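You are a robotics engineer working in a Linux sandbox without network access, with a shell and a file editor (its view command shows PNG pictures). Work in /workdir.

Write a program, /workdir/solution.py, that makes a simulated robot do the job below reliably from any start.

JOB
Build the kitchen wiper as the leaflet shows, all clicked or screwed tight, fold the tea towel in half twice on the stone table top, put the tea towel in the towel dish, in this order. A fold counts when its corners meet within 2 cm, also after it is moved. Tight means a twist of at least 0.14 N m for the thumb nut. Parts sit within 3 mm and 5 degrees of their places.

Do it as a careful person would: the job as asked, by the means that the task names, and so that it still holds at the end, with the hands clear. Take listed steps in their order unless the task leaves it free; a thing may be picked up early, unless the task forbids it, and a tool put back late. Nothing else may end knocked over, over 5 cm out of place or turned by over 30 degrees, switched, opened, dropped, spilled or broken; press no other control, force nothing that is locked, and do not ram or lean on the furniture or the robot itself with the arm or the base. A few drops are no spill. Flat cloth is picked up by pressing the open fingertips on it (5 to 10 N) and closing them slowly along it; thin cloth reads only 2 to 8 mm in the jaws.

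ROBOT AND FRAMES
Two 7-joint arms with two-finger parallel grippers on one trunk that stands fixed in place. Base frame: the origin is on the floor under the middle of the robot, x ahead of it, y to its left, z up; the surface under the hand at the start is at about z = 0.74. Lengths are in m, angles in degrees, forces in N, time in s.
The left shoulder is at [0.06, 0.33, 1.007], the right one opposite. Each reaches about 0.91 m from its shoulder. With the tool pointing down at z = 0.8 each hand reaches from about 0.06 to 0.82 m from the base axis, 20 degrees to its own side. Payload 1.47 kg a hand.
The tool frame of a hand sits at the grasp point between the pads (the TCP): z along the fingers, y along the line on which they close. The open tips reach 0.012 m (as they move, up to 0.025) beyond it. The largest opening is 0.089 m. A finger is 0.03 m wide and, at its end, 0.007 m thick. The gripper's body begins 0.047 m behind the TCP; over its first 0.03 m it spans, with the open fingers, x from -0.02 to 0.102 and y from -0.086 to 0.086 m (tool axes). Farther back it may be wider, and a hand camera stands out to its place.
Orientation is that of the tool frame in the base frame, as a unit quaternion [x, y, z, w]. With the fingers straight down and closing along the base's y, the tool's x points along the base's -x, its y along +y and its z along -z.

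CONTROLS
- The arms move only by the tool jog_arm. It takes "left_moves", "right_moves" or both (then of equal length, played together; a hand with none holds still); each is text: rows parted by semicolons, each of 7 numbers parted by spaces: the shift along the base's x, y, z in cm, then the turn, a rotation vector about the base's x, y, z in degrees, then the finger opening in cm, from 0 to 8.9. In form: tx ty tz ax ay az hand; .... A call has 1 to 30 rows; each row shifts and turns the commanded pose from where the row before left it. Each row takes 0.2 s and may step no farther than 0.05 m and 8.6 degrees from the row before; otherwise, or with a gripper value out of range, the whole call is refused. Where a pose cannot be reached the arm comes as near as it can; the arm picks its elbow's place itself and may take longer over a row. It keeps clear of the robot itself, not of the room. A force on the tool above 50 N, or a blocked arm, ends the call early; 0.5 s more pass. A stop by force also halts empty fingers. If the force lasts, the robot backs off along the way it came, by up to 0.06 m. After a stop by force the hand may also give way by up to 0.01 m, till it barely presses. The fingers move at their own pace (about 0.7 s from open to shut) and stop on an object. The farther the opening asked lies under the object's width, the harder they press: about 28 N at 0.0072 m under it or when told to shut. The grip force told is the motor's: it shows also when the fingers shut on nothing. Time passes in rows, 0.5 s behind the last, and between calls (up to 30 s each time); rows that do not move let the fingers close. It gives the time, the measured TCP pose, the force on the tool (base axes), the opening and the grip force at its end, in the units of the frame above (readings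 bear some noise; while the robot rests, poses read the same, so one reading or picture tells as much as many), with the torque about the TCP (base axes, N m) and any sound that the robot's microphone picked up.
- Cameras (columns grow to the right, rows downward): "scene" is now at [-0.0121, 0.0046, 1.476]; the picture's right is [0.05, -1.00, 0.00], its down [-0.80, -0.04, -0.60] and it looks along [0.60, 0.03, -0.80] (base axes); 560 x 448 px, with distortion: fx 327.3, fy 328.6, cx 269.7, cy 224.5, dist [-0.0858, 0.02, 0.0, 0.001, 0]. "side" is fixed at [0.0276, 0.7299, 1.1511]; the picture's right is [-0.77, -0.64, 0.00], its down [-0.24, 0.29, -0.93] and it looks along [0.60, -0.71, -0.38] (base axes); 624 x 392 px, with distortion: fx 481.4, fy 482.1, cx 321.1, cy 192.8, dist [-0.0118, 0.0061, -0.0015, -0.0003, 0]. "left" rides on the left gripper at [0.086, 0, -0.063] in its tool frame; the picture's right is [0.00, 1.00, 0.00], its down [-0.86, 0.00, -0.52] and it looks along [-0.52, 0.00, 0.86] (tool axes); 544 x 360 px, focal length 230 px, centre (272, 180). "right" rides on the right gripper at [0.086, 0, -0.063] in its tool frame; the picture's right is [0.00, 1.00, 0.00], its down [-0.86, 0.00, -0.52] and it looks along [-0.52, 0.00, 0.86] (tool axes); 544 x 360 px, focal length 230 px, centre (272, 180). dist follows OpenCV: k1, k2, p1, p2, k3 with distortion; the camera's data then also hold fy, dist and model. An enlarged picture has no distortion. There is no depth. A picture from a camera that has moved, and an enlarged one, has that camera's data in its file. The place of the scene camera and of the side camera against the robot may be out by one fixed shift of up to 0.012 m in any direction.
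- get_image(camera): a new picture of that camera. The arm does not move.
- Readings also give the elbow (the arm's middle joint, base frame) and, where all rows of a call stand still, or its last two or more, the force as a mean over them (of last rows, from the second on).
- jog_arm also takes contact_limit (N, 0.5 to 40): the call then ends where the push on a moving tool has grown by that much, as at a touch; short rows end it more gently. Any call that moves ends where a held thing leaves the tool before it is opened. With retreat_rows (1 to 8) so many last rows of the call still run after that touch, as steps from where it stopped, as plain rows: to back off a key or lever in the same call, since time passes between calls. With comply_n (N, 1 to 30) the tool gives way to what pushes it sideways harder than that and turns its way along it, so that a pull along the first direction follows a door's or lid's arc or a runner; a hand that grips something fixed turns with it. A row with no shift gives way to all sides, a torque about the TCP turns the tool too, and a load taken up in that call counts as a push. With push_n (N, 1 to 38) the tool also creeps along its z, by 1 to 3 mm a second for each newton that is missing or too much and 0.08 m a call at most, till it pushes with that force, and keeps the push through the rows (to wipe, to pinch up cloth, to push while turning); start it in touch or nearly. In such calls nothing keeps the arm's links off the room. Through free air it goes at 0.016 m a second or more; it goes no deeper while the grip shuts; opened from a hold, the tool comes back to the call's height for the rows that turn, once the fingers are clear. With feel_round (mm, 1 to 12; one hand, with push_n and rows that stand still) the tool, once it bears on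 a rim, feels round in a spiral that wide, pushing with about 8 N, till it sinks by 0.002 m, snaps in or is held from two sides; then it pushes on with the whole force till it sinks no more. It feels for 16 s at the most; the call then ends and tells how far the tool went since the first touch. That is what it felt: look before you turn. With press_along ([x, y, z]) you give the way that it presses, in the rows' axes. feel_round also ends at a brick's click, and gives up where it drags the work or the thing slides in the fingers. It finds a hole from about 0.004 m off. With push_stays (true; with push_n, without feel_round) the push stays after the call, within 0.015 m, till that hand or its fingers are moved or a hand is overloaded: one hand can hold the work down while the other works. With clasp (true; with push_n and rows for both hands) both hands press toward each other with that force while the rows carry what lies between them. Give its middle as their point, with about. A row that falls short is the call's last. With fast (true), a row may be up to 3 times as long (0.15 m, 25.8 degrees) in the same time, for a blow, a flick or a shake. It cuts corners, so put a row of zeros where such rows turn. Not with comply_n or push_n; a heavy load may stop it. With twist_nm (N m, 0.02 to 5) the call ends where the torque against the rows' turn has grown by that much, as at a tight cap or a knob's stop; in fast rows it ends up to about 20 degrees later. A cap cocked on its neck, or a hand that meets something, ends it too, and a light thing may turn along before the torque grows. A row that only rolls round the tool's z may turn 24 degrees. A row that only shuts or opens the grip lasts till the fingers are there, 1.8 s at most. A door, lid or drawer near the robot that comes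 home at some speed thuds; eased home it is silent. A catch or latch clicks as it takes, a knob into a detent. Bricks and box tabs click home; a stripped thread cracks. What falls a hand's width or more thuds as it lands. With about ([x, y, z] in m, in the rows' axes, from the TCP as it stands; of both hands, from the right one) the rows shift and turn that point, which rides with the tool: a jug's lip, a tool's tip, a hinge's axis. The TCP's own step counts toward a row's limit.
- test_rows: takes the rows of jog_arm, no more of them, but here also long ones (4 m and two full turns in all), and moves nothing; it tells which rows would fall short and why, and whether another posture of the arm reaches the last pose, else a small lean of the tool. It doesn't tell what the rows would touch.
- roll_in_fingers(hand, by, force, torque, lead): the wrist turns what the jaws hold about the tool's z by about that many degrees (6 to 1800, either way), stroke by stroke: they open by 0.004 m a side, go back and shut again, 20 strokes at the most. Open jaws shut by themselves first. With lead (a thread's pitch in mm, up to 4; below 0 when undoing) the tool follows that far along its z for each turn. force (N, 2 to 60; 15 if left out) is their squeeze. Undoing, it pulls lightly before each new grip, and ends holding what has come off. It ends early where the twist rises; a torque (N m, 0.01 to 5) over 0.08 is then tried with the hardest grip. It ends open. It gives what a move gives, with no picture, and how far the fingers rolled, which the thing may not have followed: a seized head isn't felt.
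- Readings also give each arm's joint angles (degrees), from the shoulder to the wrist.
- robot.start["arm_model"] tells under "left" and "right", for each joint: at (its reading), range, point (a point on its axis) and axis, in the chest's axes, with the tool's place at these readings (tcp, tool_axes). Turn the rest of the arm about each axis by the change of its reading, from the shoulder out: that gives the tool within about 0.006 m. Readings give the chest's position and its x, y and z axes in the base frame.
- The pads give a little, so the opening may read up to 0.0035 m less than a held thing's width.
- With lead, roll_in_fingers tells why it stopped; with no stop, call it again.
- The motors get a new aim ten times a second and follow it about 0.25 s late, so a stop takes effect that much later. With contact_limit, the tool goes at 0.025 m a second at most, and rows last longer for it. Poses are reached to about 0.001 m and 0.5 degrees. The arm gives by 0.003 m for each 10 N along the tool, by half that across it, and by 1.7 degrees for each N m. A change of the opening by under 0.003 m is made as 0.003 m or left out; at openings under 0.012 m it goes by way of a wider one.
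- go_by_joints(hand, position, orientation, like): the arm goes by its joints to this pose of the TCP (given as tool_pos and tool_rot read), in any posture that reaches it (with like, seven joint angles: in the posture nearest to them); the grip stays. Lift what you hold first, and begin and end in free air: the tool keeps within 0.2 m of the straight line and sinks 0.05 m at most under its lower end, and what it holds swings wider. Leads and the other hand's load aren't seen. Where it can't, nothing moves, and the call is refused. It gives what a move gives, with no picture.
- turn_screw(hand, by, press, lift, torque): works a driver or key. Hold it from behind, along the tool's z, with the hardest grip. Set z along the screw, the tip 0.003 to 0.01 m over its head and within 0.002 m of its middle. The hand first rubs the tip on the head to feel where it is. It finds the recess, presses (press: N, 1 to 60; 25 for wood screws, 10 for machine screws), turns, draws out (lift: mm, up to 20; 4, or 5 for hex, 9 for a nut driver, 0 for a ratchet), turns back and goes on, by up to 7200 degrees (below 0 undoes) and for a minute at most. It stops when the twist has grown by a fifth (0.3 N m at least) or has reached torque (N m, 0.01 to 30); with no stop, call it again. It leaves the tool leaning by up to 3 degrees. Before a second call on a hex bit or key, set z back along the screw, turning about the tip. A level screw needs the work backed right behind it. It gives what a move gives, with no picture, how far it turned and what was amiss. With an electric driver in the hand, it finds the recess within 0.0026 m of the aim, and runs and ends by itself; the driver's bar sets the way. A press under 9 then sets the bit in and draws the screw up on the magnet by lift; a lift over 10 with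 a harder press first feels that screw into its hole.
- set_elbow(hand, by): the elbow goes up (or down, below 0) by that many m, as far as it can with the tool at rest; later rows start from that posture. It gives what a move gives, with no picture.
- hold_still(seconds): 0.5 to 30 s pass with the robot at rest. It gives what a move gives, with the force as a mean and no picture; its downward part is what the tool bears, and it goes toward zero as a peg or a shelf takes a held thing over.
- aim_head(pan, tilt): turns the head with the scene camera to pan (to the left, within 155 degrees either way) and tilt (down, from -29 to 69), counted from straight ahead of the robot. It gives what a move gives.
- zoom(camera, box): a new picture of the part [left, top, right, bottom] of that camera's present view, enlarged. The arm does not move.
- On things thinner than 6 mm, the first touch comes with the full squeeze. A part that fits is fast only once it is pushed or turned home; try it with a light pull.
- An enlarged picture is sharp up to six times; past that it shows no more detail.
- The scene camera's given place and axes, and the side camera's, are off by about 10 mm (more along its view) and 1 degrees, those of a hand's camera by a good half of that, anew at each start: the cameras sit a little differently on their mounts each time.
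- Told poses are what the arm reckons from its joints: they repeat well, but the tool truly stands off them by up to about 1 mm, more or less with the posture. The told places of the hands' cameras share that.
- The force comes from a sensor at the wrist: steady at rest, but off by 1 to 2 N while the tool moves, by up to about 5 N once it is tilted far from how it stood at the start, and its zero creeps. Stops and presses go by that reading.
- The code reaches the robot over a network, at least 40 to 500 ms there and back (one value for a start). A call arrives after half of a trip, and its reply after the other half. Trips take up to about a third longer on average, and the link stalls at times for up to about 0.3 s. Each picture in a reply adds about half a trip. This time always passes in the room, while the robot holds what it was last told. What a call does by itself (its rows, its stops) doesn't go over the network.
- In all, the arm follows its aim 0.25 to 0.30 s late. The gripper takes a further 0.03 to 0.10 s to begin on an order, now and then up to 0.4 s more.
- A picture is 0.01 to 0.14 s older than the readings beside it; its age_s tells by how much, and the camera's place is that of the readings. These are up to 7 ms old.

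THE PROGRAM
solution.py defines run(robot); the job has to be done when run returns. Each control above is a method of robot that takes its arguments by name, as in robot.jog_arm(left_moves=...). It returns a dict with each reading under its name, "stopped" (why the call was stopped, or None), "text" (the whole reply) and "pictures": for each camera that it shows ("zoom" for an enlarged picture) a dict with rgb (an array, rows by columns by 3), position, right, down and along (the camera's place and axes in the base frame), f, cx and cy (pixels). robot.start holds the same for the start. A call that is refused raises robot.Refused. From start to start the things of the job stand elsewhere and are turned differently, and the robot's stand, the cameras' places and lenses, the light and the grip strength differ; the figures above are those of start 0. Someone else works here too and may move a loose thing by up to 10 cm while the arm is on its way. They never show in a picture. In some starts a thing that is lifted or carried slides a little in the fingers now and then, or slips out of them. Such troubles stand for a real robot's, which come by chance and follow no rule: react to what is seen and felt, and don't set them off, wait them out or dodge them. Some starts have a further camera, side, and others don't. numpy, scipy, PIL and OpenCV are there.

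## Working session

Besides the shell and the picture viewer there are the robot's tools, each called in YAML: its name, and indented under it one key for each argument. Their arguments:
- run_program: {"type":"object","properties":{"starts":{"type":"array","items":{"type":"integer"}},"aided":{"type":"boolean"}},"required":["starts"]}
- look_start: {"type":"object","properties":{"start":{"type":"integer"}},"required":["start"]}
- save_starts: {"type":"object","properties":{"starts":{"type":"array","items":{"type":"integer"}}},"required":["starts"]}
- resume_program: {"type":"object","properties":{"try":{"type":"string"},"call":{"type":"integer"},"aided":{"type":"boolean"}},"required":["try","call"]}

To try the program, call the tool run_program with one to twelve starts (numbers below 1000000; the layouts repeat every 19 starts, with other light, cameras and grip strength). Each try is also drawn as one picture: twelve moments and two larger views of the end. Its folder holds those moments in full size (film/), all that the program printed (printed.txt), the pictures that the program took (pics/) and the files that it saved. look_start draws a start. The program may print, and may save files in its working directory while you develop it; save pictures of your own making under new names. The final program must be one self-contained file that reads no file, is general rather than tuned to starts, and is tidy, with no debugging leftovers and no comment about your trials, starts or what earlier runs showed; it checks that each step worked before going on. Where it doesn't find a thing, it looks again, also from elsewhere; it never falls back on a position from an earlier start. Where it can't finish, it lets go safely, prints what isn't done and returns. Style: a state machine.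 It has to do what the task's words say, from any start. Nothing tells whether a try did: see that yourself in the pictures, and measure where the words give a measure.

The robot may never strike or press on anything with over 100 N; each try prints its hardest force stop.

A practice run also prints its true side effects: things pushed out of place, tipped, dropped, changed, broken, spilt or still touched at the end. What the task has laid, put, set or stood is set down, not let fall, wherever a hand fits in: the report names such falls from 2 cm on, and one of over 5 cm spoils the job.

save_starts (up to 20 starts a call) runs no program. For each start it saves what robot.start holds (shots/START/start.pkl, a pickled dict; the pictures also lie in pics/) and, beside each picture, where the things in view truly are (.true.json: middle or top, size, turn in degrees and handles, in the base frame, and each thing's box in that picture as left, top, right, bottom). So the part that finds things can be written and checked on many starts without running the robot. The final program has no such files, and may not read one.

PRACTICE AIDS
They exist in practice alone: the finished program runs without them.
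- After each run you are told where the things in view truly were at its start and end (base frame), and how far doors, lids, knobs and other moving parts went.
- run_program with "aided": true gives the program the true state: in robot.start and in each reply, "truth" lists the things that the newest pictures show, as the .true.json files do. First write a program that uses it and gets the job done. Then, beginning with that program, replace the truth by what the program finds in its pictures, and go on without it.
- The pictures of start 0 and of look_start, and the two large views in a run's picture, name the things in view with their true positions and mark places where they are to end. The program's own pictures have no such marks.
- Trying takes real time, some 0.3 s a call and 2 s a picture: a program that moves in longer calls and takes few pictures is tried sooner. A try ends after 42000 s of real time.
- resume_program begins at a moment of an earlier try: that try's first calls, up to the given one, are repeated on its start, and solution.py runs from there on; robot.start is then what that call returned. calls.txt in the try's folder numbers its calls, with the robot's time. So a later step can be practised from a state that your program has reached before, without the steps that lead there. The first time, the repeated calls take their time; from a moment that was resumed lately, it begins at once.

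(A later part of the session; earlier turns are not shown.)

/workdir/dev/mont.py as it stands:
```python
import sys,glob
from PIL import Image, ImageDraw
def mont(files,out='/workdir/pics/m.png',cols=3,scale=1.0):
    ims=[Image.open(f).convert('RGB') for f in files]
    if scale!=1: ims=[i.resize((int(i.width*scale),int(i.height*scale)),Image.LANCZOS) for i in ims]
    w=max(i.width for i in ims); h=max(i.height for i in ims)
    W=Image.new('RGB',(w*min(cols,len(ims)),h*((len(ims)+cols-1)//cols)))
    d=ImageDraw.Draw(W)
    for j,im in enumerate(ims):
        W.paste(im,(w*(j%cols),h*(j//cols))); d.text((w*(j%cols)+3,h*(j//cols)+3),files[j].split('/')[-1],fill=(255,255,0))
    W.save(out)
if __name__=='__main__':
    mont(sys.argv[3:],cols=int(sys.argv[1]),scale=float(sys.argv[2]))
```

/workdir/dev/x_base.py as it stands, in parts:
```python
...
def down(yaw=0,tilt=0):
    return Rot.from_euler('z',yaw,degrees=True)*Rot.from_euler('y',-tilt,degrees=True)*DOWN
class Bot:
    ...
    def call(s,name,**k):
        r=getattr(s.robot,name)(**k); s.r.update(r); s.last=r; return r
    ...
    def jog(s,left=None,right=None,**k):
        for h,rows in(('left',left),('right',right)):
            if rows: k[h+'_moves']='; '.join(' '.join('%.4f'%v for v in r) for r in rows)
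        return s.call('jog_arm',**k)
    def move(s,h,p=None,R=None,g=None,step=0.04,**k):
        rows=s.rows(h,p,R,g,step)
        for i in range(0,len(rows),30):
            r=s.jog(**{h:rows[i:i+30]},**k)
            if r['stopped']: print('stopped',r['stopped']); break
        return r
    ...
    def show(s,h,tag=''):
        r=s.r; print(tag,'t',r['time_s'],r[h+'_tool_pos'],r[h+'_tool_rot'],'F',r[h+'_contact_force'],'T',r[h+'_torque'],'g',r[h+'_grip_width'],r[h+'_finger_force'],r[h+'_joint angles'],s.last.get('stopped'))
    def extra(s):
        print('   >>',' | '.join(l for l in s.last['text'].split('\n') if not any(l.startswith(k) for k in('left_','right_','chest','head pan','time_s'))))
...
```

run_program:
  starts: [16]
  aided: true

```text
start 16: the program ran to its end; ended at 32 s after 27 calls; force stops 0; side effects: none; picture: runs/003_start16/film.png
truly, at the start (base frame, m): wiper head middle [0.45, 0.135, 0.757], turned -90.0 degrees; rubber strip middle [0.38, 0.081, 0.746], turned -83.0 degrees; clamp bar middle [0.63, 0.113, 0.744], turned -94.0 degrees; wiper handle middle [0.503, 0.353, 0.754], turned -90.0 degrees; black button middle [0.355, 0.54, 0.745], turned -107.0 degrees; black button middle [0.357, 0.403, 0.745], turned 57.0 degrees; black button middle [0.556, 0.456, 0.745], turned 22.0 degrees; black button middle [0.388, 0.476, 0.745], turned 69.0 degrees; thumb nut middle [0.349, 0.28, 0.746], turned 142.0 degrees; thumb nut middle [0.514, 0.075, 0.746], turned 85.0 degrees; grip pad middle [0.621, -0.039, 0.745], turned 74.0 degrees; grip pad middle [0.562, 0.107, 0.745], turned 92.0 degrees; hanging eyelet middle [0.559, 0.222, 0.749], turned 80.0 degrees; tea towel middle [0.545, -0.135, 0.755],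 its own corners [[0.497, -0.034, 0.741], [0.465, -0.105, 0.741], [0.609, -0.286, 0.741], [0.666, -0.107, 0.741]], 41% lying open; stone table top top [0.64, 0.0, 0.74], turned -90.0 degrees; towel dish top [0.495, -0.45, 0.744], turned -111.0 degrees
truly, at the end (base frame, m): wiper head middle [0.467, 0.099, 0.757], turned -89.0 degrees; rubber strip middle [0.38, 0.081, 0.746], turned -83.0 degrees; clamp bar middle [0.63, 0.113, 0.744], turned -94.0 degrees; wiper handle middle [0.503, 0.353, 0.754], turned -90.0 degrees; black button middle [0.355, 0.54, 0.745], turned -107.0 degrees; black button middle [0.357, 0.403, 0.745], turned 57.0 degrees; black button middle [0.556, 0.456, 0.745], turned 22.0 degrees; black button middle [0.388, 0.476, 0.745], turned 69.0 degrees; thumb nut middle [0.349, 0.28, 0.746], turned 142.0 degrees; thumb nut middle [0.514, 0.075, 0.746], turned 85.0 degrees; grip pad middle [0.621, -0.039, 0.745], turned 74.0 degrees; grip pad middle [0.562, 0.107, 0.745], turned 92.0 degrees; hanging eyelet middle [0.559, 0.222, 0.749], turned 80.0 degrees; tea towel middle [0.545, -0.135, 0.755], its own corners [[0.497, -0.034, 0.741], [0.465, -0.105, 0.741], [0.609, -0.286, 0.741], [0.666, -0.107, 0.741]], 41% lying open; stone table top top [0.64, 0.0, 0.74], turned -90.0 degrees; towel dish top [0.495, -0.45, 0.744], turned -111.0 degrees
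 'list'> 16
[0.5   0.135 0.86 ] t 1.7 [0.4994, 0.1352, 0.86] [0.0, 1.0, 0.002, -0.001] F [-0.2, 0.0, 0.1] T [0.0, -0.05, 0.0] g 0.0888 0.0 [138.7, -26.7, -110.2, 121.7, -31.9, 53.2, -133.1] None
[0.33  0.135 0.79 ] t 4.1 [0.3299, 0.1351, 0.7895] [0.0, 1.0, 0.0, 0.002] F [-0.2, -0.1, 0.1] T [0.02, -0.04, 0.0] g 0.0888 0.0 [108.3, -16.3, -77.5, 155.5, -31.4, 32.0, -121.3] None
[0.43  0.081 0.86 ] t 6.1 [0.4306, 0.0812, 0.8601] [-0.001, 1.0, 0.0, -0.002] F [0.2, 0.0, 0.1] T [0.0, 0.02, 0.0] g 0.0888 0.1 [139.3, -17.8, -103.6, 130.0, -23.3, 48.3, -128.8] None
[0.68  0.113 0.86 ] t 8.8 [0.6797, 0.1123, 0.86] [0.0, 1.0, -0.001, 0.0] F [0.0, 0.1, 0.2] T [-0.01, -0.01, 0.0] g 0.0888 0.0 [169.6, -54.0, -130.0, 70.7, -40.3, 72.6, -141.3] None
[0.533 0.353 0.88 ] t 11.7 [0.5328, 0.3535, 0.8803] [0.001, 1.0, -0.002, 0.003] F [0.1, 0.1, 0.3] T [-0.01, 0.02, 0.01] g 0.0888 0.1 [106.6, -23.1, -105.1, 122.9, -27.7, 53.8, -162.7] None
[0.4856 0.4515 0.8   ] t 14.1 [0.5117, 0.3994, 0.8436] [0.317, 0.948, -0.001, 0.001] F [-0.3, 0.1, 0.1] T [-0.01, -0.04, 0.01] g 0.0888 0.1 [99.1, -94.5, -75.3, 122.5, -85.8, 104.6, -175.4] None
[0.307 0.403 0.78 ] t 16.5 [0.3063, 0.4025, 0.78] [-0.002, 1.0, -0.001, -0.003] F [-0.2, 0.0, 0.4] T [-0.01, -0.03, 0.01] g 0.0888 0.0 [54.2, -94.6, -85.2, 163.7, -86.4, 95.9, -141.9] None
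[0.299 0.28  0.78 ] t 18.5 [0.2993, 0.2801, 0.7796] [0.003, 1.0, 0.004, -0.001] F [-0.1, -0.1, 0.0] T [0.02, -0.03, 0.0] g 0.0888 0.1 [79.5, -92.7, -84.8, 166.3, -85.7, 94.2, -114.6] None
[0.512 0.107 0.78 ] t 21.1 [0.5126, 0.1072, 0.7804] [0.002, 1.0, -0.001, 0.0] F [-0.4, -0.1, 0.1] T [0.0, -0.07, 0.0] g 0.0888 0.1 [138.6, -89.1, -87.6, 114.1, -88.2, 91.7, -107.5] None
[0.509 0.222 0.78 ] t 23.7 [0.509, 0.2222, 0.7804] [-0.003, 1.0, -0.002, 0.002] F [-0.4, -0.2, -0.1] T [0.03, -0.06, 0.0] g 0.0888 0.1 [119.2, -89.8, -87.1, 123.7, -88.4, 92.0, -116.8] None
[0.3626 0.2795 0.78  ] t 27.5 [0.3977, 0.2656, 0.7802] [0.507, 0.862, 0.0, 0.001] F [-0.2, -0.1, -0.1] T [0.01, -0.03, 0.0] g 0.0888 0.0 [98.4, -96.8, -85.2, 147.3, -89.7, 98.2, -175.5] None
[0.4326 0.3335 0.78  ] t 28.9 [0.3977, 0.2657, 0.7801] [0.507, 0.862, 0.001, 0.0] F [-0.2, -0.1, -0.1] T [0.01, -0.03, 0.01] g 0.0888 0.0 [98.5, -96.7, -85.2, 147.2, -89.7, 98.2, -175.4] None
 t 31.3 [0.3977, 0.2656, 0.7801] [0.507, 0.862, 0.001, 0.0] F [-0.2, -0.1, -0.2] T [0.01, -0.04, 0.0] g 0.0156 0.1 [98.5, -96.7, -85.2, 147.2, -89.7, 98.2, -175.4] None
   >> left joints allow a turn about the tool's z of: [0.0, -350.0]
```

```bash
cd /workdir; ls runs/003_start16/pics | grep png | tr '\n' ' '; python3 dev/mont.py 3 1 $(ls runs/003_start16/pics/*.png | grep -v 000_ | head -12)
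```

```text
000_left.png 000_right.png 000_scene.png 000_side.png 002_zoom.png 004_zoom.png 007_zoom.png 009_zoom.png 012_zoom.png 014_zoom.png 016_zoom.png 019_zoom.png 021_zoom.png 024_zoom.png 026_zoom.png 029_zoom.png 030_left.png 032_left.png 
```

View /workdir/pics/m.png

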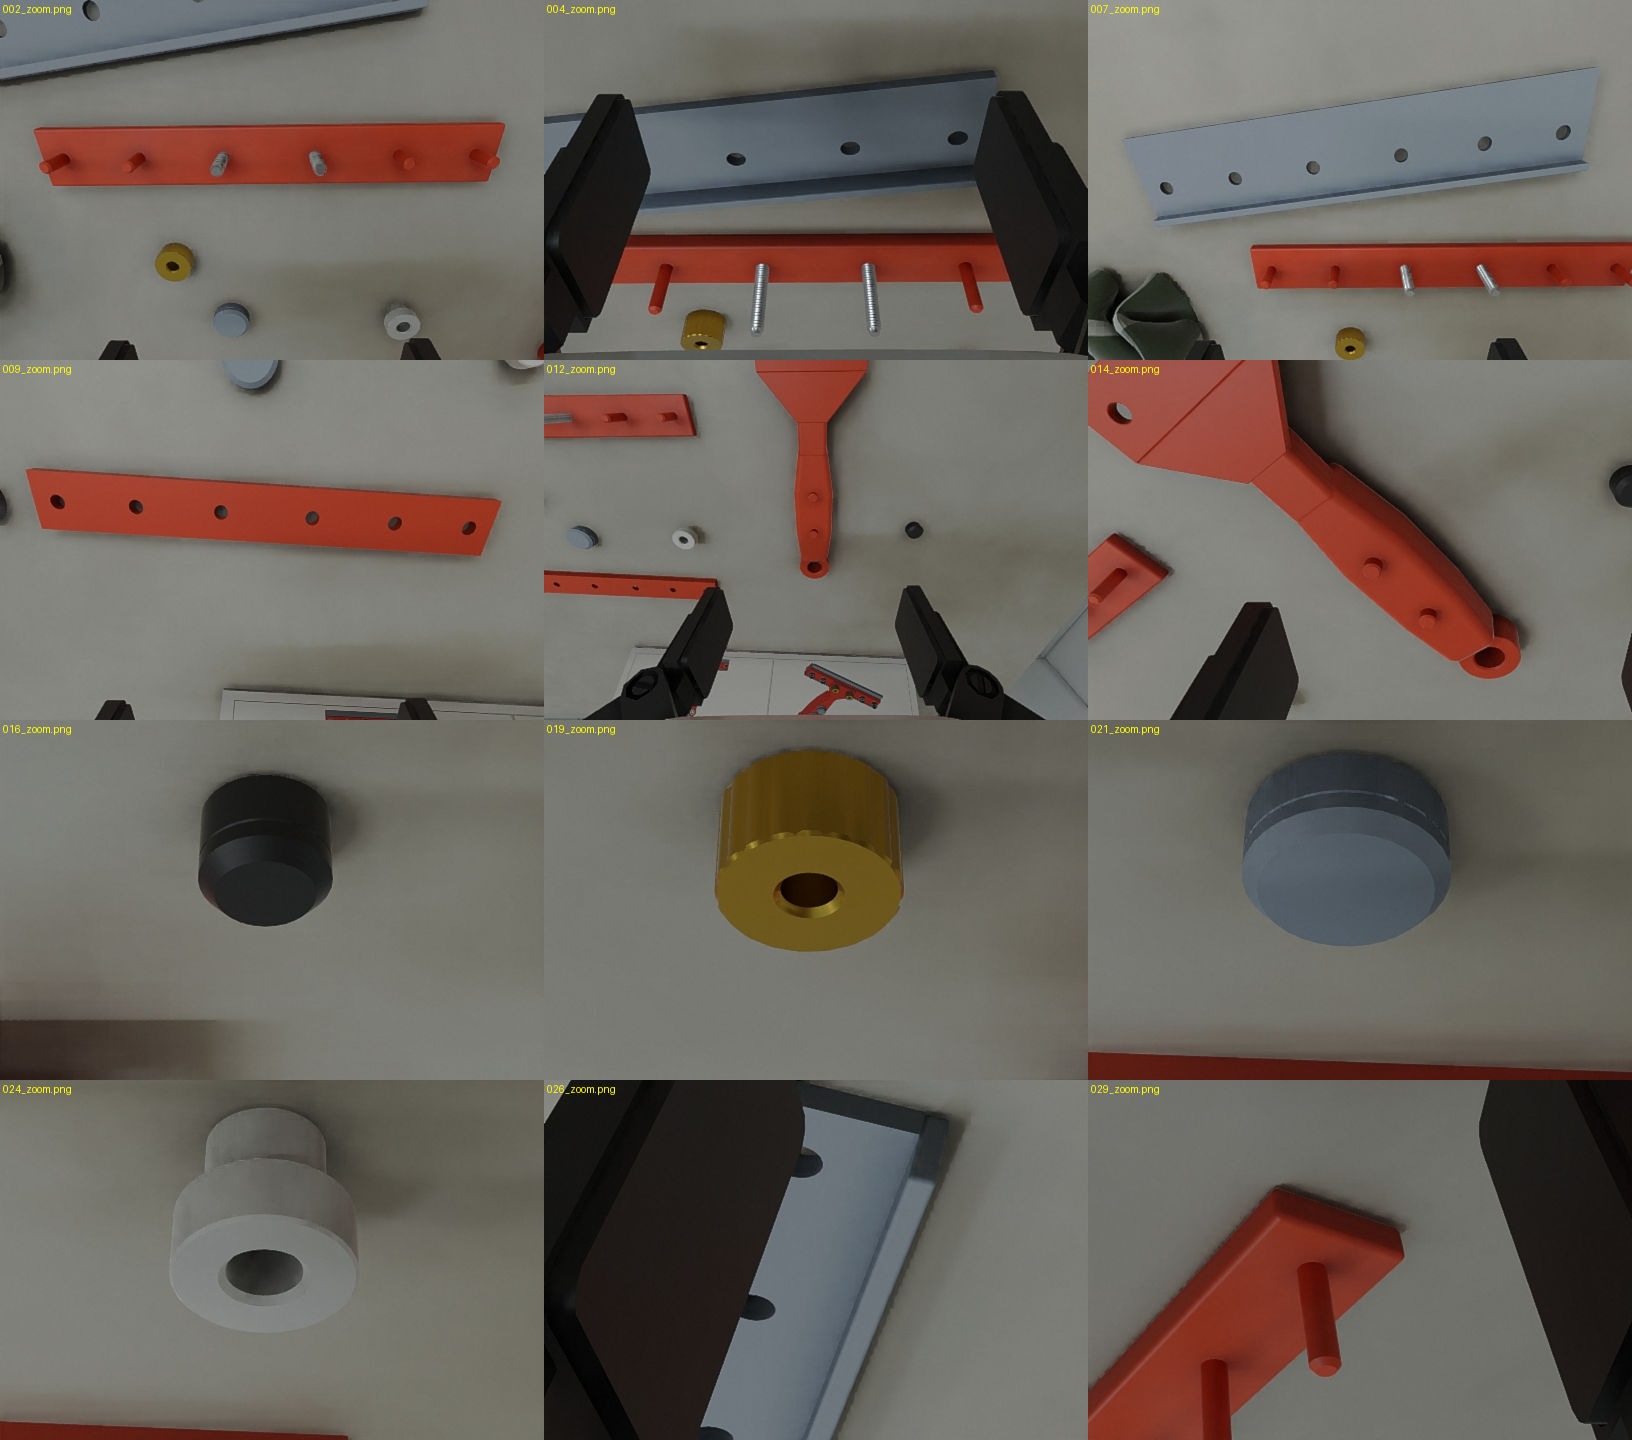

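```bash
cd /workdir/dev; cat > kin.py <<'E'
import pickle, numpy as np
from scipy.spatial.transform import Rotation as Rot
np.set_printoptions(precision=4,suppress=True,linewidth=160)
def chain(m,q):
    R=np.eye(3); t=np.zeros(3); P=[];A=[]
    for p,a,q0,qi in zip(np.array(m['point']),np.array(m['axis']),m['at'],q):
        a=a/np.linalg.norm(a)
        P.append(R@p+t); A.append(R@a)
        Ri=Rot.from_rotvec(a*np.radians(qi-q0)).as_matrix()
        t=t+R@(p-Ri@p); R=R@Ri
    return R@m['tcp']+t, R@np.array(m['tool_axes']).T, np.array(P), np.array(A)
if __name__=='__main__':
  for s in (0,7):
    d=pickle.load(open(f'/workdir/shots/{s}/start.pkl','rb'))
    for h in('left','right'):
        p,R,P,A=chain(d['arm_model'][h],[0]*7)
        if s==0: print(h,p,'\n',R,'\n',np.c_[P,A])
  for s in range(19):
    d=pickle.load(open(f'/workdir/shots/{s}/start.pkl','rb'))
    print(s,d['left_tool_pos'],d['left_joint angles'],d['right_tool_pos'],d['right_joint angles'],d['pictures']['left']['f'],d['pictures']['left']['rgb'].shape[:2],d['chest position'][2])
E
python3 kin.py
```

```text
left [-0.041   0.33    0.8825] 
 [[-1.  0. -0.]
 [-0. -1.  0.]
 [-0.  0.  1.]] 
 [[ 0.06    0.33    0.      0.      0.     -1.    ]
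 [ 0.06    0.33    0.     -0.      1.      0.    ]
 [ 0.06    0.33    0.293  -0.0001  0.     -1.    ]
 [ 0.1125  0.33    0.2931 -0.      1.     -0.    ]
 [ 0.035   0.3301  0.6356 -0.     -0.0001 -1.    ]
 [ 0.035   0.3301  0.6356 -0.0002  1.     -0.    ]
 [-0.041   0.33    0.7327  0.     -0.     -1.    ]]
right [-0.0409 -0.3301  0.8824] 
 [[-1.  0. -0.]
 [-0. -1.  0.]
 [-0.  0.  1.]] 
 [[ 0.06   -0.33    0.      0.      0.      1.    ]
 [ 0.06   -0.33    0.     -0.      1.      0.    ]
 [ 0.06   -0.33    0.293  -0.      0.      1.    ]
 [ 0.1125 -0.3299  0.293   0.      1.      0.    ]
 [ 0.035  -0.33    0.6355  0.     -0.0001  1.    ]
 [ 0.035  -0.33    0.6355 -0.      1.      0.0001]
 [-0.041  -0.33    0.7326 -0.      0.      1.    ]]
0 [0.3687, 0.1322, 1.0824] [61.1, -23.8, -22.5, 119.1, -8.9, 83.1, -138.6] [0.418, -0.1993, 1.0842] [82.4, -31.3, -46.7, 115.6, -22.2, 87.2, -138.7] 230.0 (360, 544) 1.007
1 [0.4339, 0.1623, 1.0687] [39.7, -14.0, -13.6, 114.5, -3.4, 79.1, -152.9] [0.5295, -0.1482, 0.9746] [0.5, 6.6, 21.7, 108.2, -2.7, 65.6, -156.8] 230.0 (360, 544) 1.007
2 [0.4762, 0.2868, 1.0234] [75.1, -25.4, -58.6, 119.0, -22.2, 75.9, -155.2] [0.4218, -0.1909, 1.0286] [80.9, -29.4, -48.9, 123.8, -22.3, 77.5, -139.0] 230.0 (360, 544) 1.007
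3 [0.4269, 0.3214, 1.038] [-57.1, -34.2, 45.4, 125.6, 23.9, 80.7, 158.9] [0.3843, -0.0792, 1.0627] [42.6, -13.5, -4.3, 115.4, -1.0, 78.1, -141.4] 230.0 (360, 544) 1.0069
4 [0.3846, 0.2578, 1.0843] [58.6, -35.6, -32.6, 123.4, -18.3, 87.7, -148.1] [0.4802, -0.1496, 0.9761] [20.6, -2.7, 2.6, 118.4, 0.2, 64.1, -156.8] 230.0 (360, 544) 1.0069
5 [0.4653, 0.2495, 0.9838] [80.2, -25.8, -60.5, 125.3, -23.9, 69.8, -148.9] [0.4401, -0.1429, 1.0269] [83.4, -17.6, -50.5, 118.0, -14.1, 73.9, -141.8] 230.0 (360, 544) 1.0072
6 [0.4448, 0.2383, 1.0857] [63.7, -22.5, -40.6, 113.6, -14.5, 84.1, -153.1] [0.4468, -0.1197, 1.0472] [42.9, -7.9, -13.4, 112.1, -1.8, 75.5, -150.0] 230.0 (360, 544) 1.007
7 [0.388, 0.5601, 1.0739] [-47.7, -15.6, 10.9, 115.1, 2.9, 80.1, 142.2] [0.3959, -0.2396, 1.0767] [76.3, -39.3, -42.8, 121.8, -25.5, 89.2, -139.0] 230.0 (360, 544) 1.007
8 [0.3003, 0.6504, 0.9762] [-28.0, -14.7, -23.3, 129.5, -6.4, 64.2, 132.2] [0.4477, -0.117, 1.0229] [37.0, -7.0, -7.8, 115.3, -1.0, 71.6, -150.4] 230.0 (360, 544) 1.0072
9 [0.3855, 0.0686, 1.056] [39.9, -12.0, -1.0, 115.1, -0.2, 77.0, -141.1] [0.3732, -0.2736, 1.0742] [72.1, -46.7, -40.1, 126.2, -28.0, 92.5, -139.2] 230.0 (360, 544) 1.007
10 [0.4306, 0.1674, 1.0335] [39.6, -14.8, -14.2, 120.8, -3.8, 73.6, -153.1] [0.5367, -0.2115, 0.9869] [-62.0, 33.3, 91.8, 107.6, -34.4, 76.3, -140.6] 230.0 (360, 544) 1.007
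11 [0.4174, 0.1986, 1.027] [38.4, -19.7, -15.7, 126.0, -5.5, 73.1, -155.0] [0.4431, -0.1329, 1.014] [58.0, -10.2, -28.6, 118.7, -5.2, 70.3, -148.5] 230.0 (360, 544) 1.007
12 [0.4395, 0.1447, 1.0624] [43.8, -11.6, -16.0, 113.1, -3.2, 78.1, -151.2] [0.4282, -0.1759, 1.0694] [83.5, -26.3, -48.7, 115.4, -19.5, 82.9, -139.3] 230.0 (360, 544) 1.0071
13 [0.6163, 0.2201, 0.9757] [-28.3, 25.7, 49.1, 91.1, -20.1, 72.5, -155.8] [0.4347, -0.156, 1.0365] [83.1, -21.2, -49.9, 118.3, -16.5, 76.2, -140.9] 230.0 (360, 544) 1.0069
14 [0.4198, 0.2595, 1.0223] [32.6, -22.9, -18.3, 129.1, -7.4, 72.9, -162.2] [0.3791, -0.0983, 1.081] [49.5, -16.7, -11.4, 115.0, -3.3, 81.4, -140.9] 230.0 (360, 544) 1.007
15 [0.4086, 0.2171, 1.085] [68.6, -29.5, -38.3, 118.2, -17.8, 86.0, -144.6] [0.455, -0.0846, 1.0236] [27.6, -2.6, 4.1, 110.5, 0.2, 72.0, -148.3] 230.0 (360, 544) 1.0072
16 [0.4625, 0.2672, 0.9949] [84.0, -33.9, -62.3, 124.2, -30.7, 75.3, -145.1] [0.5483, -0.2292, 0.9763] [-61.6, 32.8, 88.1, 107.2, -34.0, 74.6, -143.6] 230.0 (360, 544) 1.0069
17 [0.3494, 0.6067, 1.0255] [-53.0, -15.2, 8.2, 122.9, 2.3, 72.2, 134.3] [0.5079, -0.2079, 0.9965] [-70.9, 30.6, 100.1, 112.6, -31.0, 75.7, -140.6] 230.0 (360, 544) 1.0068
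18 [0.4373, 0.2938, 1.0096] [54.6, -26.5, -41.6, 128.4, -18.1, 72.9, -158.4] [0.4545, -0.0866, 1.0155] [26.1, -2.7, 5.4, 111.9, 0.3, 70.7, -148.6] 230.0 (360, 544) 1.007
```

```bash
cd /workdir/dev; cat > x2.py <<'E'
def run(robot):
    b=Bot(robot); h='left'
    r=b.call('go_by_joints',hand=h,position=[0.45,0.25,0.9],orientation=list(down(180).as_quat()),like=[10,0,0,120,0,60,0]); b.show(h,'gbj'); b.extra()
    b.call('hold_still',seconds=1); b.show(h,'hold')
    b.move(h,[0.55,0.2,0.86],down(180)); b.show(h,'mv')
    b.call('hold_still',seconds=1); b.show(h,'hold')
    for i in range(2):
        b.jog(left=[[0,0,0,0,0,0,8.9]]); b.show(h,'zero')
    for i in range(4):
        b.jog(left=[[0.02,0,0,0,0,0,8.9]]); b.show(h,'+0.2x')
    for i in range(3):
        b.jog(left=[[-0.02,0.02,0,0,0,0.1,8.9]]); b.show(h,'-0.2x+0.2y')
    for i in range(3):
        b.move(h,[0.55,0.2,0.86],down(180)); b.show(h,'mv')
    for yaw in (120,60,120,180,240,300,240,180):
        b.move(h,None,down(yaw)); b.show(h,str(yaw))
    b.move(h,[0.4,0.34,0.86],down(180)); b.show(h,'mv')
    b.move(h,[0.45,0.46,0.79],down(180),g=0.0);b.show(h)
    for g in (0,0.016,0.025,0.048,0.089):
        b.move(h,[0.45,0.46,0.775],down(180),g=g); b.jog(left=[[0,0,0,0,0,0,min(8.9,g*100)]]*3)
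        b.move(h,[0.45,0.46,0.74],step=0.002,contact_limit=3); b.show(h,'touch %g'%g); b.extra()
    b.move(h,[0.45,0.46,0.80])
E
cat x_base.py x2.py > ../solution.py
```

```text
(no output)
```

run_program:
  starts: [17]

```text
start 17: the program ran to its end; ended at 66 s after 42 calls; force stops 0; side effects: none; picture: runs/004_start17/film.png
truly, at the start (base frame, m): wiper head middle [0.533, 0.084, 0.757], turned -95.0 degrees; rubber strip middle [0.441, 0.094, 0.746], turned -89.0 degrees; clamp bar middle [0.703, 0.062, 0.744], turned -114.0 degrees; wiper handle middle [0.553, 0.305, 0.754], turned -82.0 degrees; black button middle [0.712, 0.372, 0.745], turned -157.0 degrees; black button middle [0.762, 0.218, 0.745], turned 35.0 degrees; black button middle [0.821, 0.209, 0.745], turned 80.0 degrees; black button middle [0.826, 0.156, 0.745], turned 148.0 degrees; thumb nut middle [0.822, 0.274, 0.746], turned -89.0 degrees; thumb nut middle [0.413, 0.293, 0.746], turned 79.0 degrees; grip pad middle [0.398, 0.244, 0.745], turned -171.0 degrees; grip pad middle [0.864, -0.004, 0.745], turned 90.0 degrees; hanging eyelet middle [0.718, 0.208, 0.749], turned -105.0 degrees; tea towel middle [0.623, -0.177, 0.756], its own corners [[0.587, -0.095, 0.741], [0.547, -0.157, 0.755], [0.71, -0.285, 0.741], [0.751, -0.141, 0.741]], 36% lying open; stone table top top [0.74, -0.05, 0.74], turned -90.0 degrees; towel dish top [0.659, -0.486, 0.744], turned -77.0 degrees
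truly, at the end (base frame, m): wiper head middle [0.533, 0.084, 0.757], turned -95.0 degrees; rubber strip middle [0.441, 0.094, 0.746], turned -89.0 degrees; clamp bar middle [0.703, 0.062, 0.744], turned -114.0 degrees; wiper handle middle [0.553, 0.305, 0.754], turned -82.0 degrees; black button middle [0.712, 0.372, 0.745], turned -157.0 degrees; black button middle [0.762, 0.218, 0.745], turned 35.0 degrees; black button middle [0.821, 0.209, 0.745], turned 80.0 degrees; black button middle [0.826, 0.156, 0.745], turned 148.0 degrees; thumb nut middle [0.822, 0.274, 0.746], turned -89.0 degrees; thumb nut middle [0.413, 0.293, 0.746], turned 79.0 degrees; grip pad middle [0.398, 0.244, 0.745], turned -171.0 degrees; grip pad middle [0.864, -0.004, 0.745], turned 90.0 degrees; hanging eyelet middle [0.718, 0.208, 0.749], turned -105.0 degrees; tea towel middle [0.623, -0.177, 0.756], its own corners [[0.587, -0.095, 0.741], [0.547, -0.157, 0.755], [0.71, -0.285, 0.741], [0.751, -0.141, 0.741]], 36% lying open; stone table top top [0.74, -0.05, 0.74], turned -90.0 degrees; towel dish top [0.659, -0.486, 0.744], turned -77.0 degrees
commanded pose now lies on the row's line, as far along as the tool got
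   >> left joints allow a turn about the tool's z of: [160.0, -240.0] | stopped in row 7 (left hand): the force on the tool changed by as much as was asked; the commanded pose now lies on the row's line, as far along as the tool got
stopped stopped in row 7 (left hand): the force on the tool changed by as much as was asked; the commanded pose now lies on the row's line, as far along as the tool got
touch 0.025 t 54.2 [0.4496, 0.4601, 0.7648] [1.0, -0.002, 0.0, 0.001] F [-0.1, -0.1, 0.2] T [0.01, -0.01, 0.0] g 0.0248 0.2 [-5.1, 12.2, -12.7, 141.3, 6.1, 26.9, -23.2] stopped in row 7 (left hand): the force on the tool changed by as much as was asked; the commanded pose now lies on the row's line, as far along as the tool got
   >> left joints allow a turn about the tool's z of: [160.0, -240.0] | stopped in row 7 (left hand): the force on the tool changed by as much as was asked; the commanded pose now lies on the row's line, as far along as the tool got
stopped stopped in row 8 (left hand): the force on the tool changed by as much as was asked; the commanded pose now lies on the row's line, as far along as the tool got
touch 0.048 t 59.0 [0.4503, 0.4595, 0.7632] [1.0, 0.003, 0.0, 0.001] F [0.0, -0.3, 0.3] T [0.03, 0.01, 0.0] g 0.048 0.1 [-5.1, 12.6, -12.6, 141.2, 6.3, 26.6, -22.7] stopped in row 8 (left hand): the force on the tool changed by as much as was asked; the commanded pose now lies on the row's line, as far along as the tool got
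   >> left joints allow a turn about the tool's z of: [160.0, -240.0] | stopped in row 8 (left hand): the force on the tool changed by as much as was asked; the commanded pose now lies on the row's line, as far along as the tool got
stopped stopped in row 14 (left hand): the force on the tool changed by as much as was asked; the commanded pose now lies on the row's line, as far along as the tool got
touch 0.089 t 65.0 [0.4493, 0.4606, 0.7522] [1.0, -0.001, 0.002, 0.0] F [-0.1, -0.1, 0.0] T [0.04, -0.01, 0.0] g 0.0888 0.2 [-5.7, 14.3, -12.0, 141.6, 7.4, 24.3, -24.1] stopped in row 14 (left hand): the force on the tool changed by as much as was asked; the commanded pose now lies on the row's line, as far along as the tool got
   >> left joints allow a turn about the tool's z of: [200.0, -240.0] | stopped in row 14 (left hand): the force on the tool changed by as much as was asked; the commanded pose now lies on the row's line, as far along as the tool got
```

```bash
cd /workdir; grep -v '>>' runs/004_start17/printed.txt | grep -v ^stopped | cut -c1-190
```

```text
gbj t 3.2 [0.45, 0.2492, 0.9003] [1.0, -0.001, 0.001, 0.001] F [-0.3, 0.1, -0.1] T [-0.02, -0.05, 0.0] g 0.0888 0.0 [7.3, -8.7, 4.3, 138.1, 1.0, 50.5, 10.8] None
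hold t 4.8 [0.4501, 0.2497, 0.9006] [1.0, 0.001, 0.001, 0.001] F [-0.2, 0.1, -0.1] T [-0.01, -0.04, 0.0] g 0.0888 0.0 [7.2, -8.7, 4.3, 138.1, 1.0, 50.5, 10.9] None
mv t 6.0 [0.5506, 0.2004, 0.8593] [1.0, -0.001, -0.002, 0.0] F [0.0, -0.2, 0.5] T [0.03, -0.01, -0.01] g 0.0888 0.1 [9.2, 14.9, 5.9, 117.0, -1.9, 48.5, 16.1] None
hold t 7.7 [0.5495, 0.2, 0.8596] [1.0, -0.001, -0.001, 0.0] F [0.0, -0.3, -0.1] T [0.04, -0.01, 0.0] g 0.0888 0.1 [9.3, 14.6, 5.9, 117.3, -2.0, 48.3, 16.2] None
zero t 8.6 [0.5495, 0.2, 0.8596] [1.0, -0.001, -0.001, 0.0] F [0.0, -0.2, 0.0] T [0.03, -0.01, 0.0] g 0.0888 0.0 [9.3, 14.6, 5.9, 117.3, -2.0, 48.3, 16.2] None
zero t 9.4 [0.5495, 0.2, 0.8596] [1.0, -0.001, -0.001, 0.0] F [-0.1, -0.3, 0.0] T [0.05, -0.01, 0.0] g 0.0888 0.1 [9.3, 14.6, 5.9, 117.3, -2.0, 48.3, 16.2] None
+0.2x t 10.2 [0.5496, 0.2, 0.8596] [1.0, -0.001, -0.001, 0.0] F [-0.1, -0.2, -0.1] T [0.03, -0.02, 0.0] g 0.0888 0.0 [9.3, 14.6, 5.9, 117.3, -2.0, 48.3, 16.2] None
+0.2x t 11.1 [0.5508, 0.2001, 0.8597] [1.0, -0.001, -0.001, -0.001] F [-0.1, -0.3, -0.2] T [0.05, -0.02, 0.0] g 0.0888 0.0 [9.2, 14.8, 5.9, 117.1, -2.0, 48.4, 16.2] None
+0.2x t 11.9 [0.5508, 0.2, 0.8597] [1.0, -0.001, -0.001, 0.0] F [0.0, -0.2, -0.3] T [0.04, 0.0, 0.0] g 0.0888 0.1 [9.2, 14.8, 5.9, 117.1, -2.0, 48.4, 16.2] None
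+0.2x t 12.8 [0.5508, 0.2, 0.8597] [1.0, -0.001, -0.001, 0.0] F [0.0, -0.2, -0.2] T [0.03, 0.0, 0.0] g 0.0888 0.1 [9.2, 14.8, 5.9, 117.1, -2.0, 48.4, 16.2] None
-0.2x+0.2y t 13.6 [0.5508, 0.2, 0.8597] [1.0, -0.001, -0.001, 0.0] F [-0.2, -0.3, -0.1] T [0.05, -0.03, 0.0] g 0.0888 0.1 [9.2, 14.8, 5.9, 117.1, -2.0, 48.4, 16.2] None
-0.2x+0.2y t 14.4 [0.5507, 0.2011, 0.8595] [1.0, -0.001, -0.001, 0.0] F [-0.5, -0.3, 0.0] T [0.04, -0.08, 0.0] g 0.0888 0.0 [9.2, 14.8, 5.9, 117.1, -2.0, 48.3, 16.1] None
-0.2x+0.2y t 15.3 [0.5507, 0.2009, 0.8596] [1.0, -0.001, -0.001, 0.0] F [-0.5, -0.3, 0.0] T [0.04, -0.07, 0.0] g 0.0888 0.1 [9.2, 14.7, 5.9, 117.1, -2.0, 48.3, 16.1] None
mv t 16.1 [0.5498, 0.1997, 0.8595] [1.0, 0.004, -0.001, -0.001] F [-0.1, -0.3, -0.1] T [0.05, -0.02, 0.0] g 0.0888 0.1 [9.3, 14.6, 5.9, 117.3, -2.0, 48.3, 16.8] None
mv t 17.0 [0.5496, 0.1999, 0.8608] [1.0, -0.001, -0.001, 0.0] F [0.0, -0.4, -0.1] T [0.06, -0.01, 0.0] g 0.0888 0.0 [9.2, 14.5, 5.9, 117.2, -2.0, 48.4, 16.2] None
mv t 17.9 [0.5497, 0.1999, 0.8595] [1.0, -0.001, 0.003, -0.001] F [-0.1, 0.1, 0.2] T [-0.01, -0.03, 0.0] g 0.0888 0.2 [9.3, 14.3, 5.9, 117.8, -2.2, 47.6, 16.4] None
120 t 20.1 [0.5502, 0.2002, 0.8598] [0.866, -0.5, -0.001, 0.0] F [-0.2, -0.5, 0.1] T [0.07, -0.04, 0.0] g 0.0888 0.1 [2.5, 14.9, 12.9, 117.2, -4.4, 48.4, -42.0] None
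60 t 22.4 [0.55, 0.2, 0.8597] [-0.498, 0.867, 0.0, 0.001] F [-0.4, -0.5, -0.1] T [0.08, -0.07, 0.0] g 0.0888 0.1 [-0.9, 15.1, 16.6, 117.4, -5.8, 48.2, -101.2] None
120 t 24.6 [0.5501, 0.2003, 0.8595] [0.867, -0.498, 0.0, 0.001] F [-0.2, 0.3, -0.3] T [-0.03, -0.03, 0.0] g 0.0888 0.0 [5.8, 14.8, 9.5, 117.3, -3.1, 48.3, -42.7] None
180 t 26.8 [0.5502, 0.2001, 0.8593] [1.0, 0.003, -0.001, 0.003] F [0.0, 0.3, -0.2] T [-0.04, -0.01, 0.0] g 0.0888 0.1 [12.2, 14.6, 2.6, 117.4, -0.4, 48.1, 15.4] None
240 t 29.1 [0.5502, 0.2004, 0.8595] [0.867, 0.499, -0.002, -0.003] F [0.2, 0.0, -0.2] T [0.0, 0.02, -0.01] g 0.0888 0.0 [19.0, 14.8, -4.3, 117.0, 1.3, 48.6, 73.8] None
300 t 31.4 [0.5501, 0.2007, 0.8595] [0.501, 0.866, 0.0, 0.0] F [-0.4, -0.1, 0.2] T [0.03, -0.08, 0.0] g 0.0888 0.1 [25.5, 14.8, -11.2, 117.4, 3.8, 48.2, 132.0] None
240 t 33.6 [0.55, 0.1999, 0.8596] [0.866, 0.5, 0.001, 0.0] F [-0.6, 0.1, 0.0] T [-0.01, -0.1, -0.01] g 0.0888 0.1 [18.8, 14.5, -4.1, 117.5, 1.3, 48.0, 74.0] None
180 t 35.9 [0.5498, 0.1997, 0.8597] [1.0, -0.002, 0.002, -0.001] F [-0.1, 0.0, -0.4] T [0.0, -0.02, 0.0] g 0.0888 0.1 [12.1, 14.4, 3.0, 117.6, -1.2, 47.9, 15.6] None
mv t 38.5 [0.401, 0.3403, 0.8603] [1.0, -0.001, -0.001, 0.0] F [-0.1, -0.1, -0.2] T [0.01, -0.01, 0.0] g 0.0888 0.1 [3.1, -15.1, -4.9, 151.8, -1.9, 43.4, -0.4] None
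 t 39.9 [0.4495, 0.4601, 0.7901] [1.0, 0.002, -0.001, 0.002] F [0.2, 0.0, 0.0] T [0.02, 0.01, 0.01] g 0.0 23.1 [-4.5, 8.1, -13.7, 140.9, 4.1, 31.4, -21.2] None
touch 0 t 44.9 [0.4499, 0.4602, 0.7643] [1.0, 0.002, -0.001, 0.001] F [-0.3, -0.4, -0.4] T [0.05, -0.05, 0.0] g 0.0 22.5 [-5.0, 12.4, -12.8, 141.2, 6.2, 26.9, -22.8] stopped in row 8 (left h
touch 0.016 t 49.6 [0.4504, 0.4597, 0.7653] [1.0, -0.002, -0.001, -0.004] F [0.1, -0.4, 0.0] T [0.05, 0.0, 0.01] g 0.016 0.0 [-4.7, 12.2, -13.0, 141.3, 5.2, 26.8, -22.2] stopped in row 7 (le
touch 0.025 t 54.2 [0.4496, 0.4601, 0.7648] [1.0, -0.002, 0.0, 0.001] F [-0.1, -0.1, 0.2] T [0.01, -0.01, 0.0] g 0.0248 0.2 [-5.1, 12.2, -12.7, 141.3, 6.1, 26.9, -23.2] stopped in row 7 (lef
touch 0.048 t 59.0 [0.4503, 0.4595, 0.7632] [1.0, 0.003, 0.0, 0.001] F [0.0, -0.3, 0.3] T [0.03, 0.01, 0.0] g 0.048 0.1 [-5.1, 12.6, -12.6, 141.2, 6.3, 26.6, -22.7] stopped in row 8 (left ha
touch 0.089 t 65.0 [0.4493, 0.4606, 0.7522] [1.0, -0.001, 0.002, 0.0] F [-0.1, -0.1, 0.0] T [0.04, -0.01, 0.0] g 0.0888 0.2 [-5.7, 14.3, -12.0, 141.6, 7.4, 24.3, -24.1] stopped in row 14 (le
```

```bash
cd /workdir; python3 dev/mont.py 3 1 $(for i in 1 2 4 5 7 9 11 14 15; do echo shots/$i/pics/000_left.png; done)
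```

```text
(no output)
```

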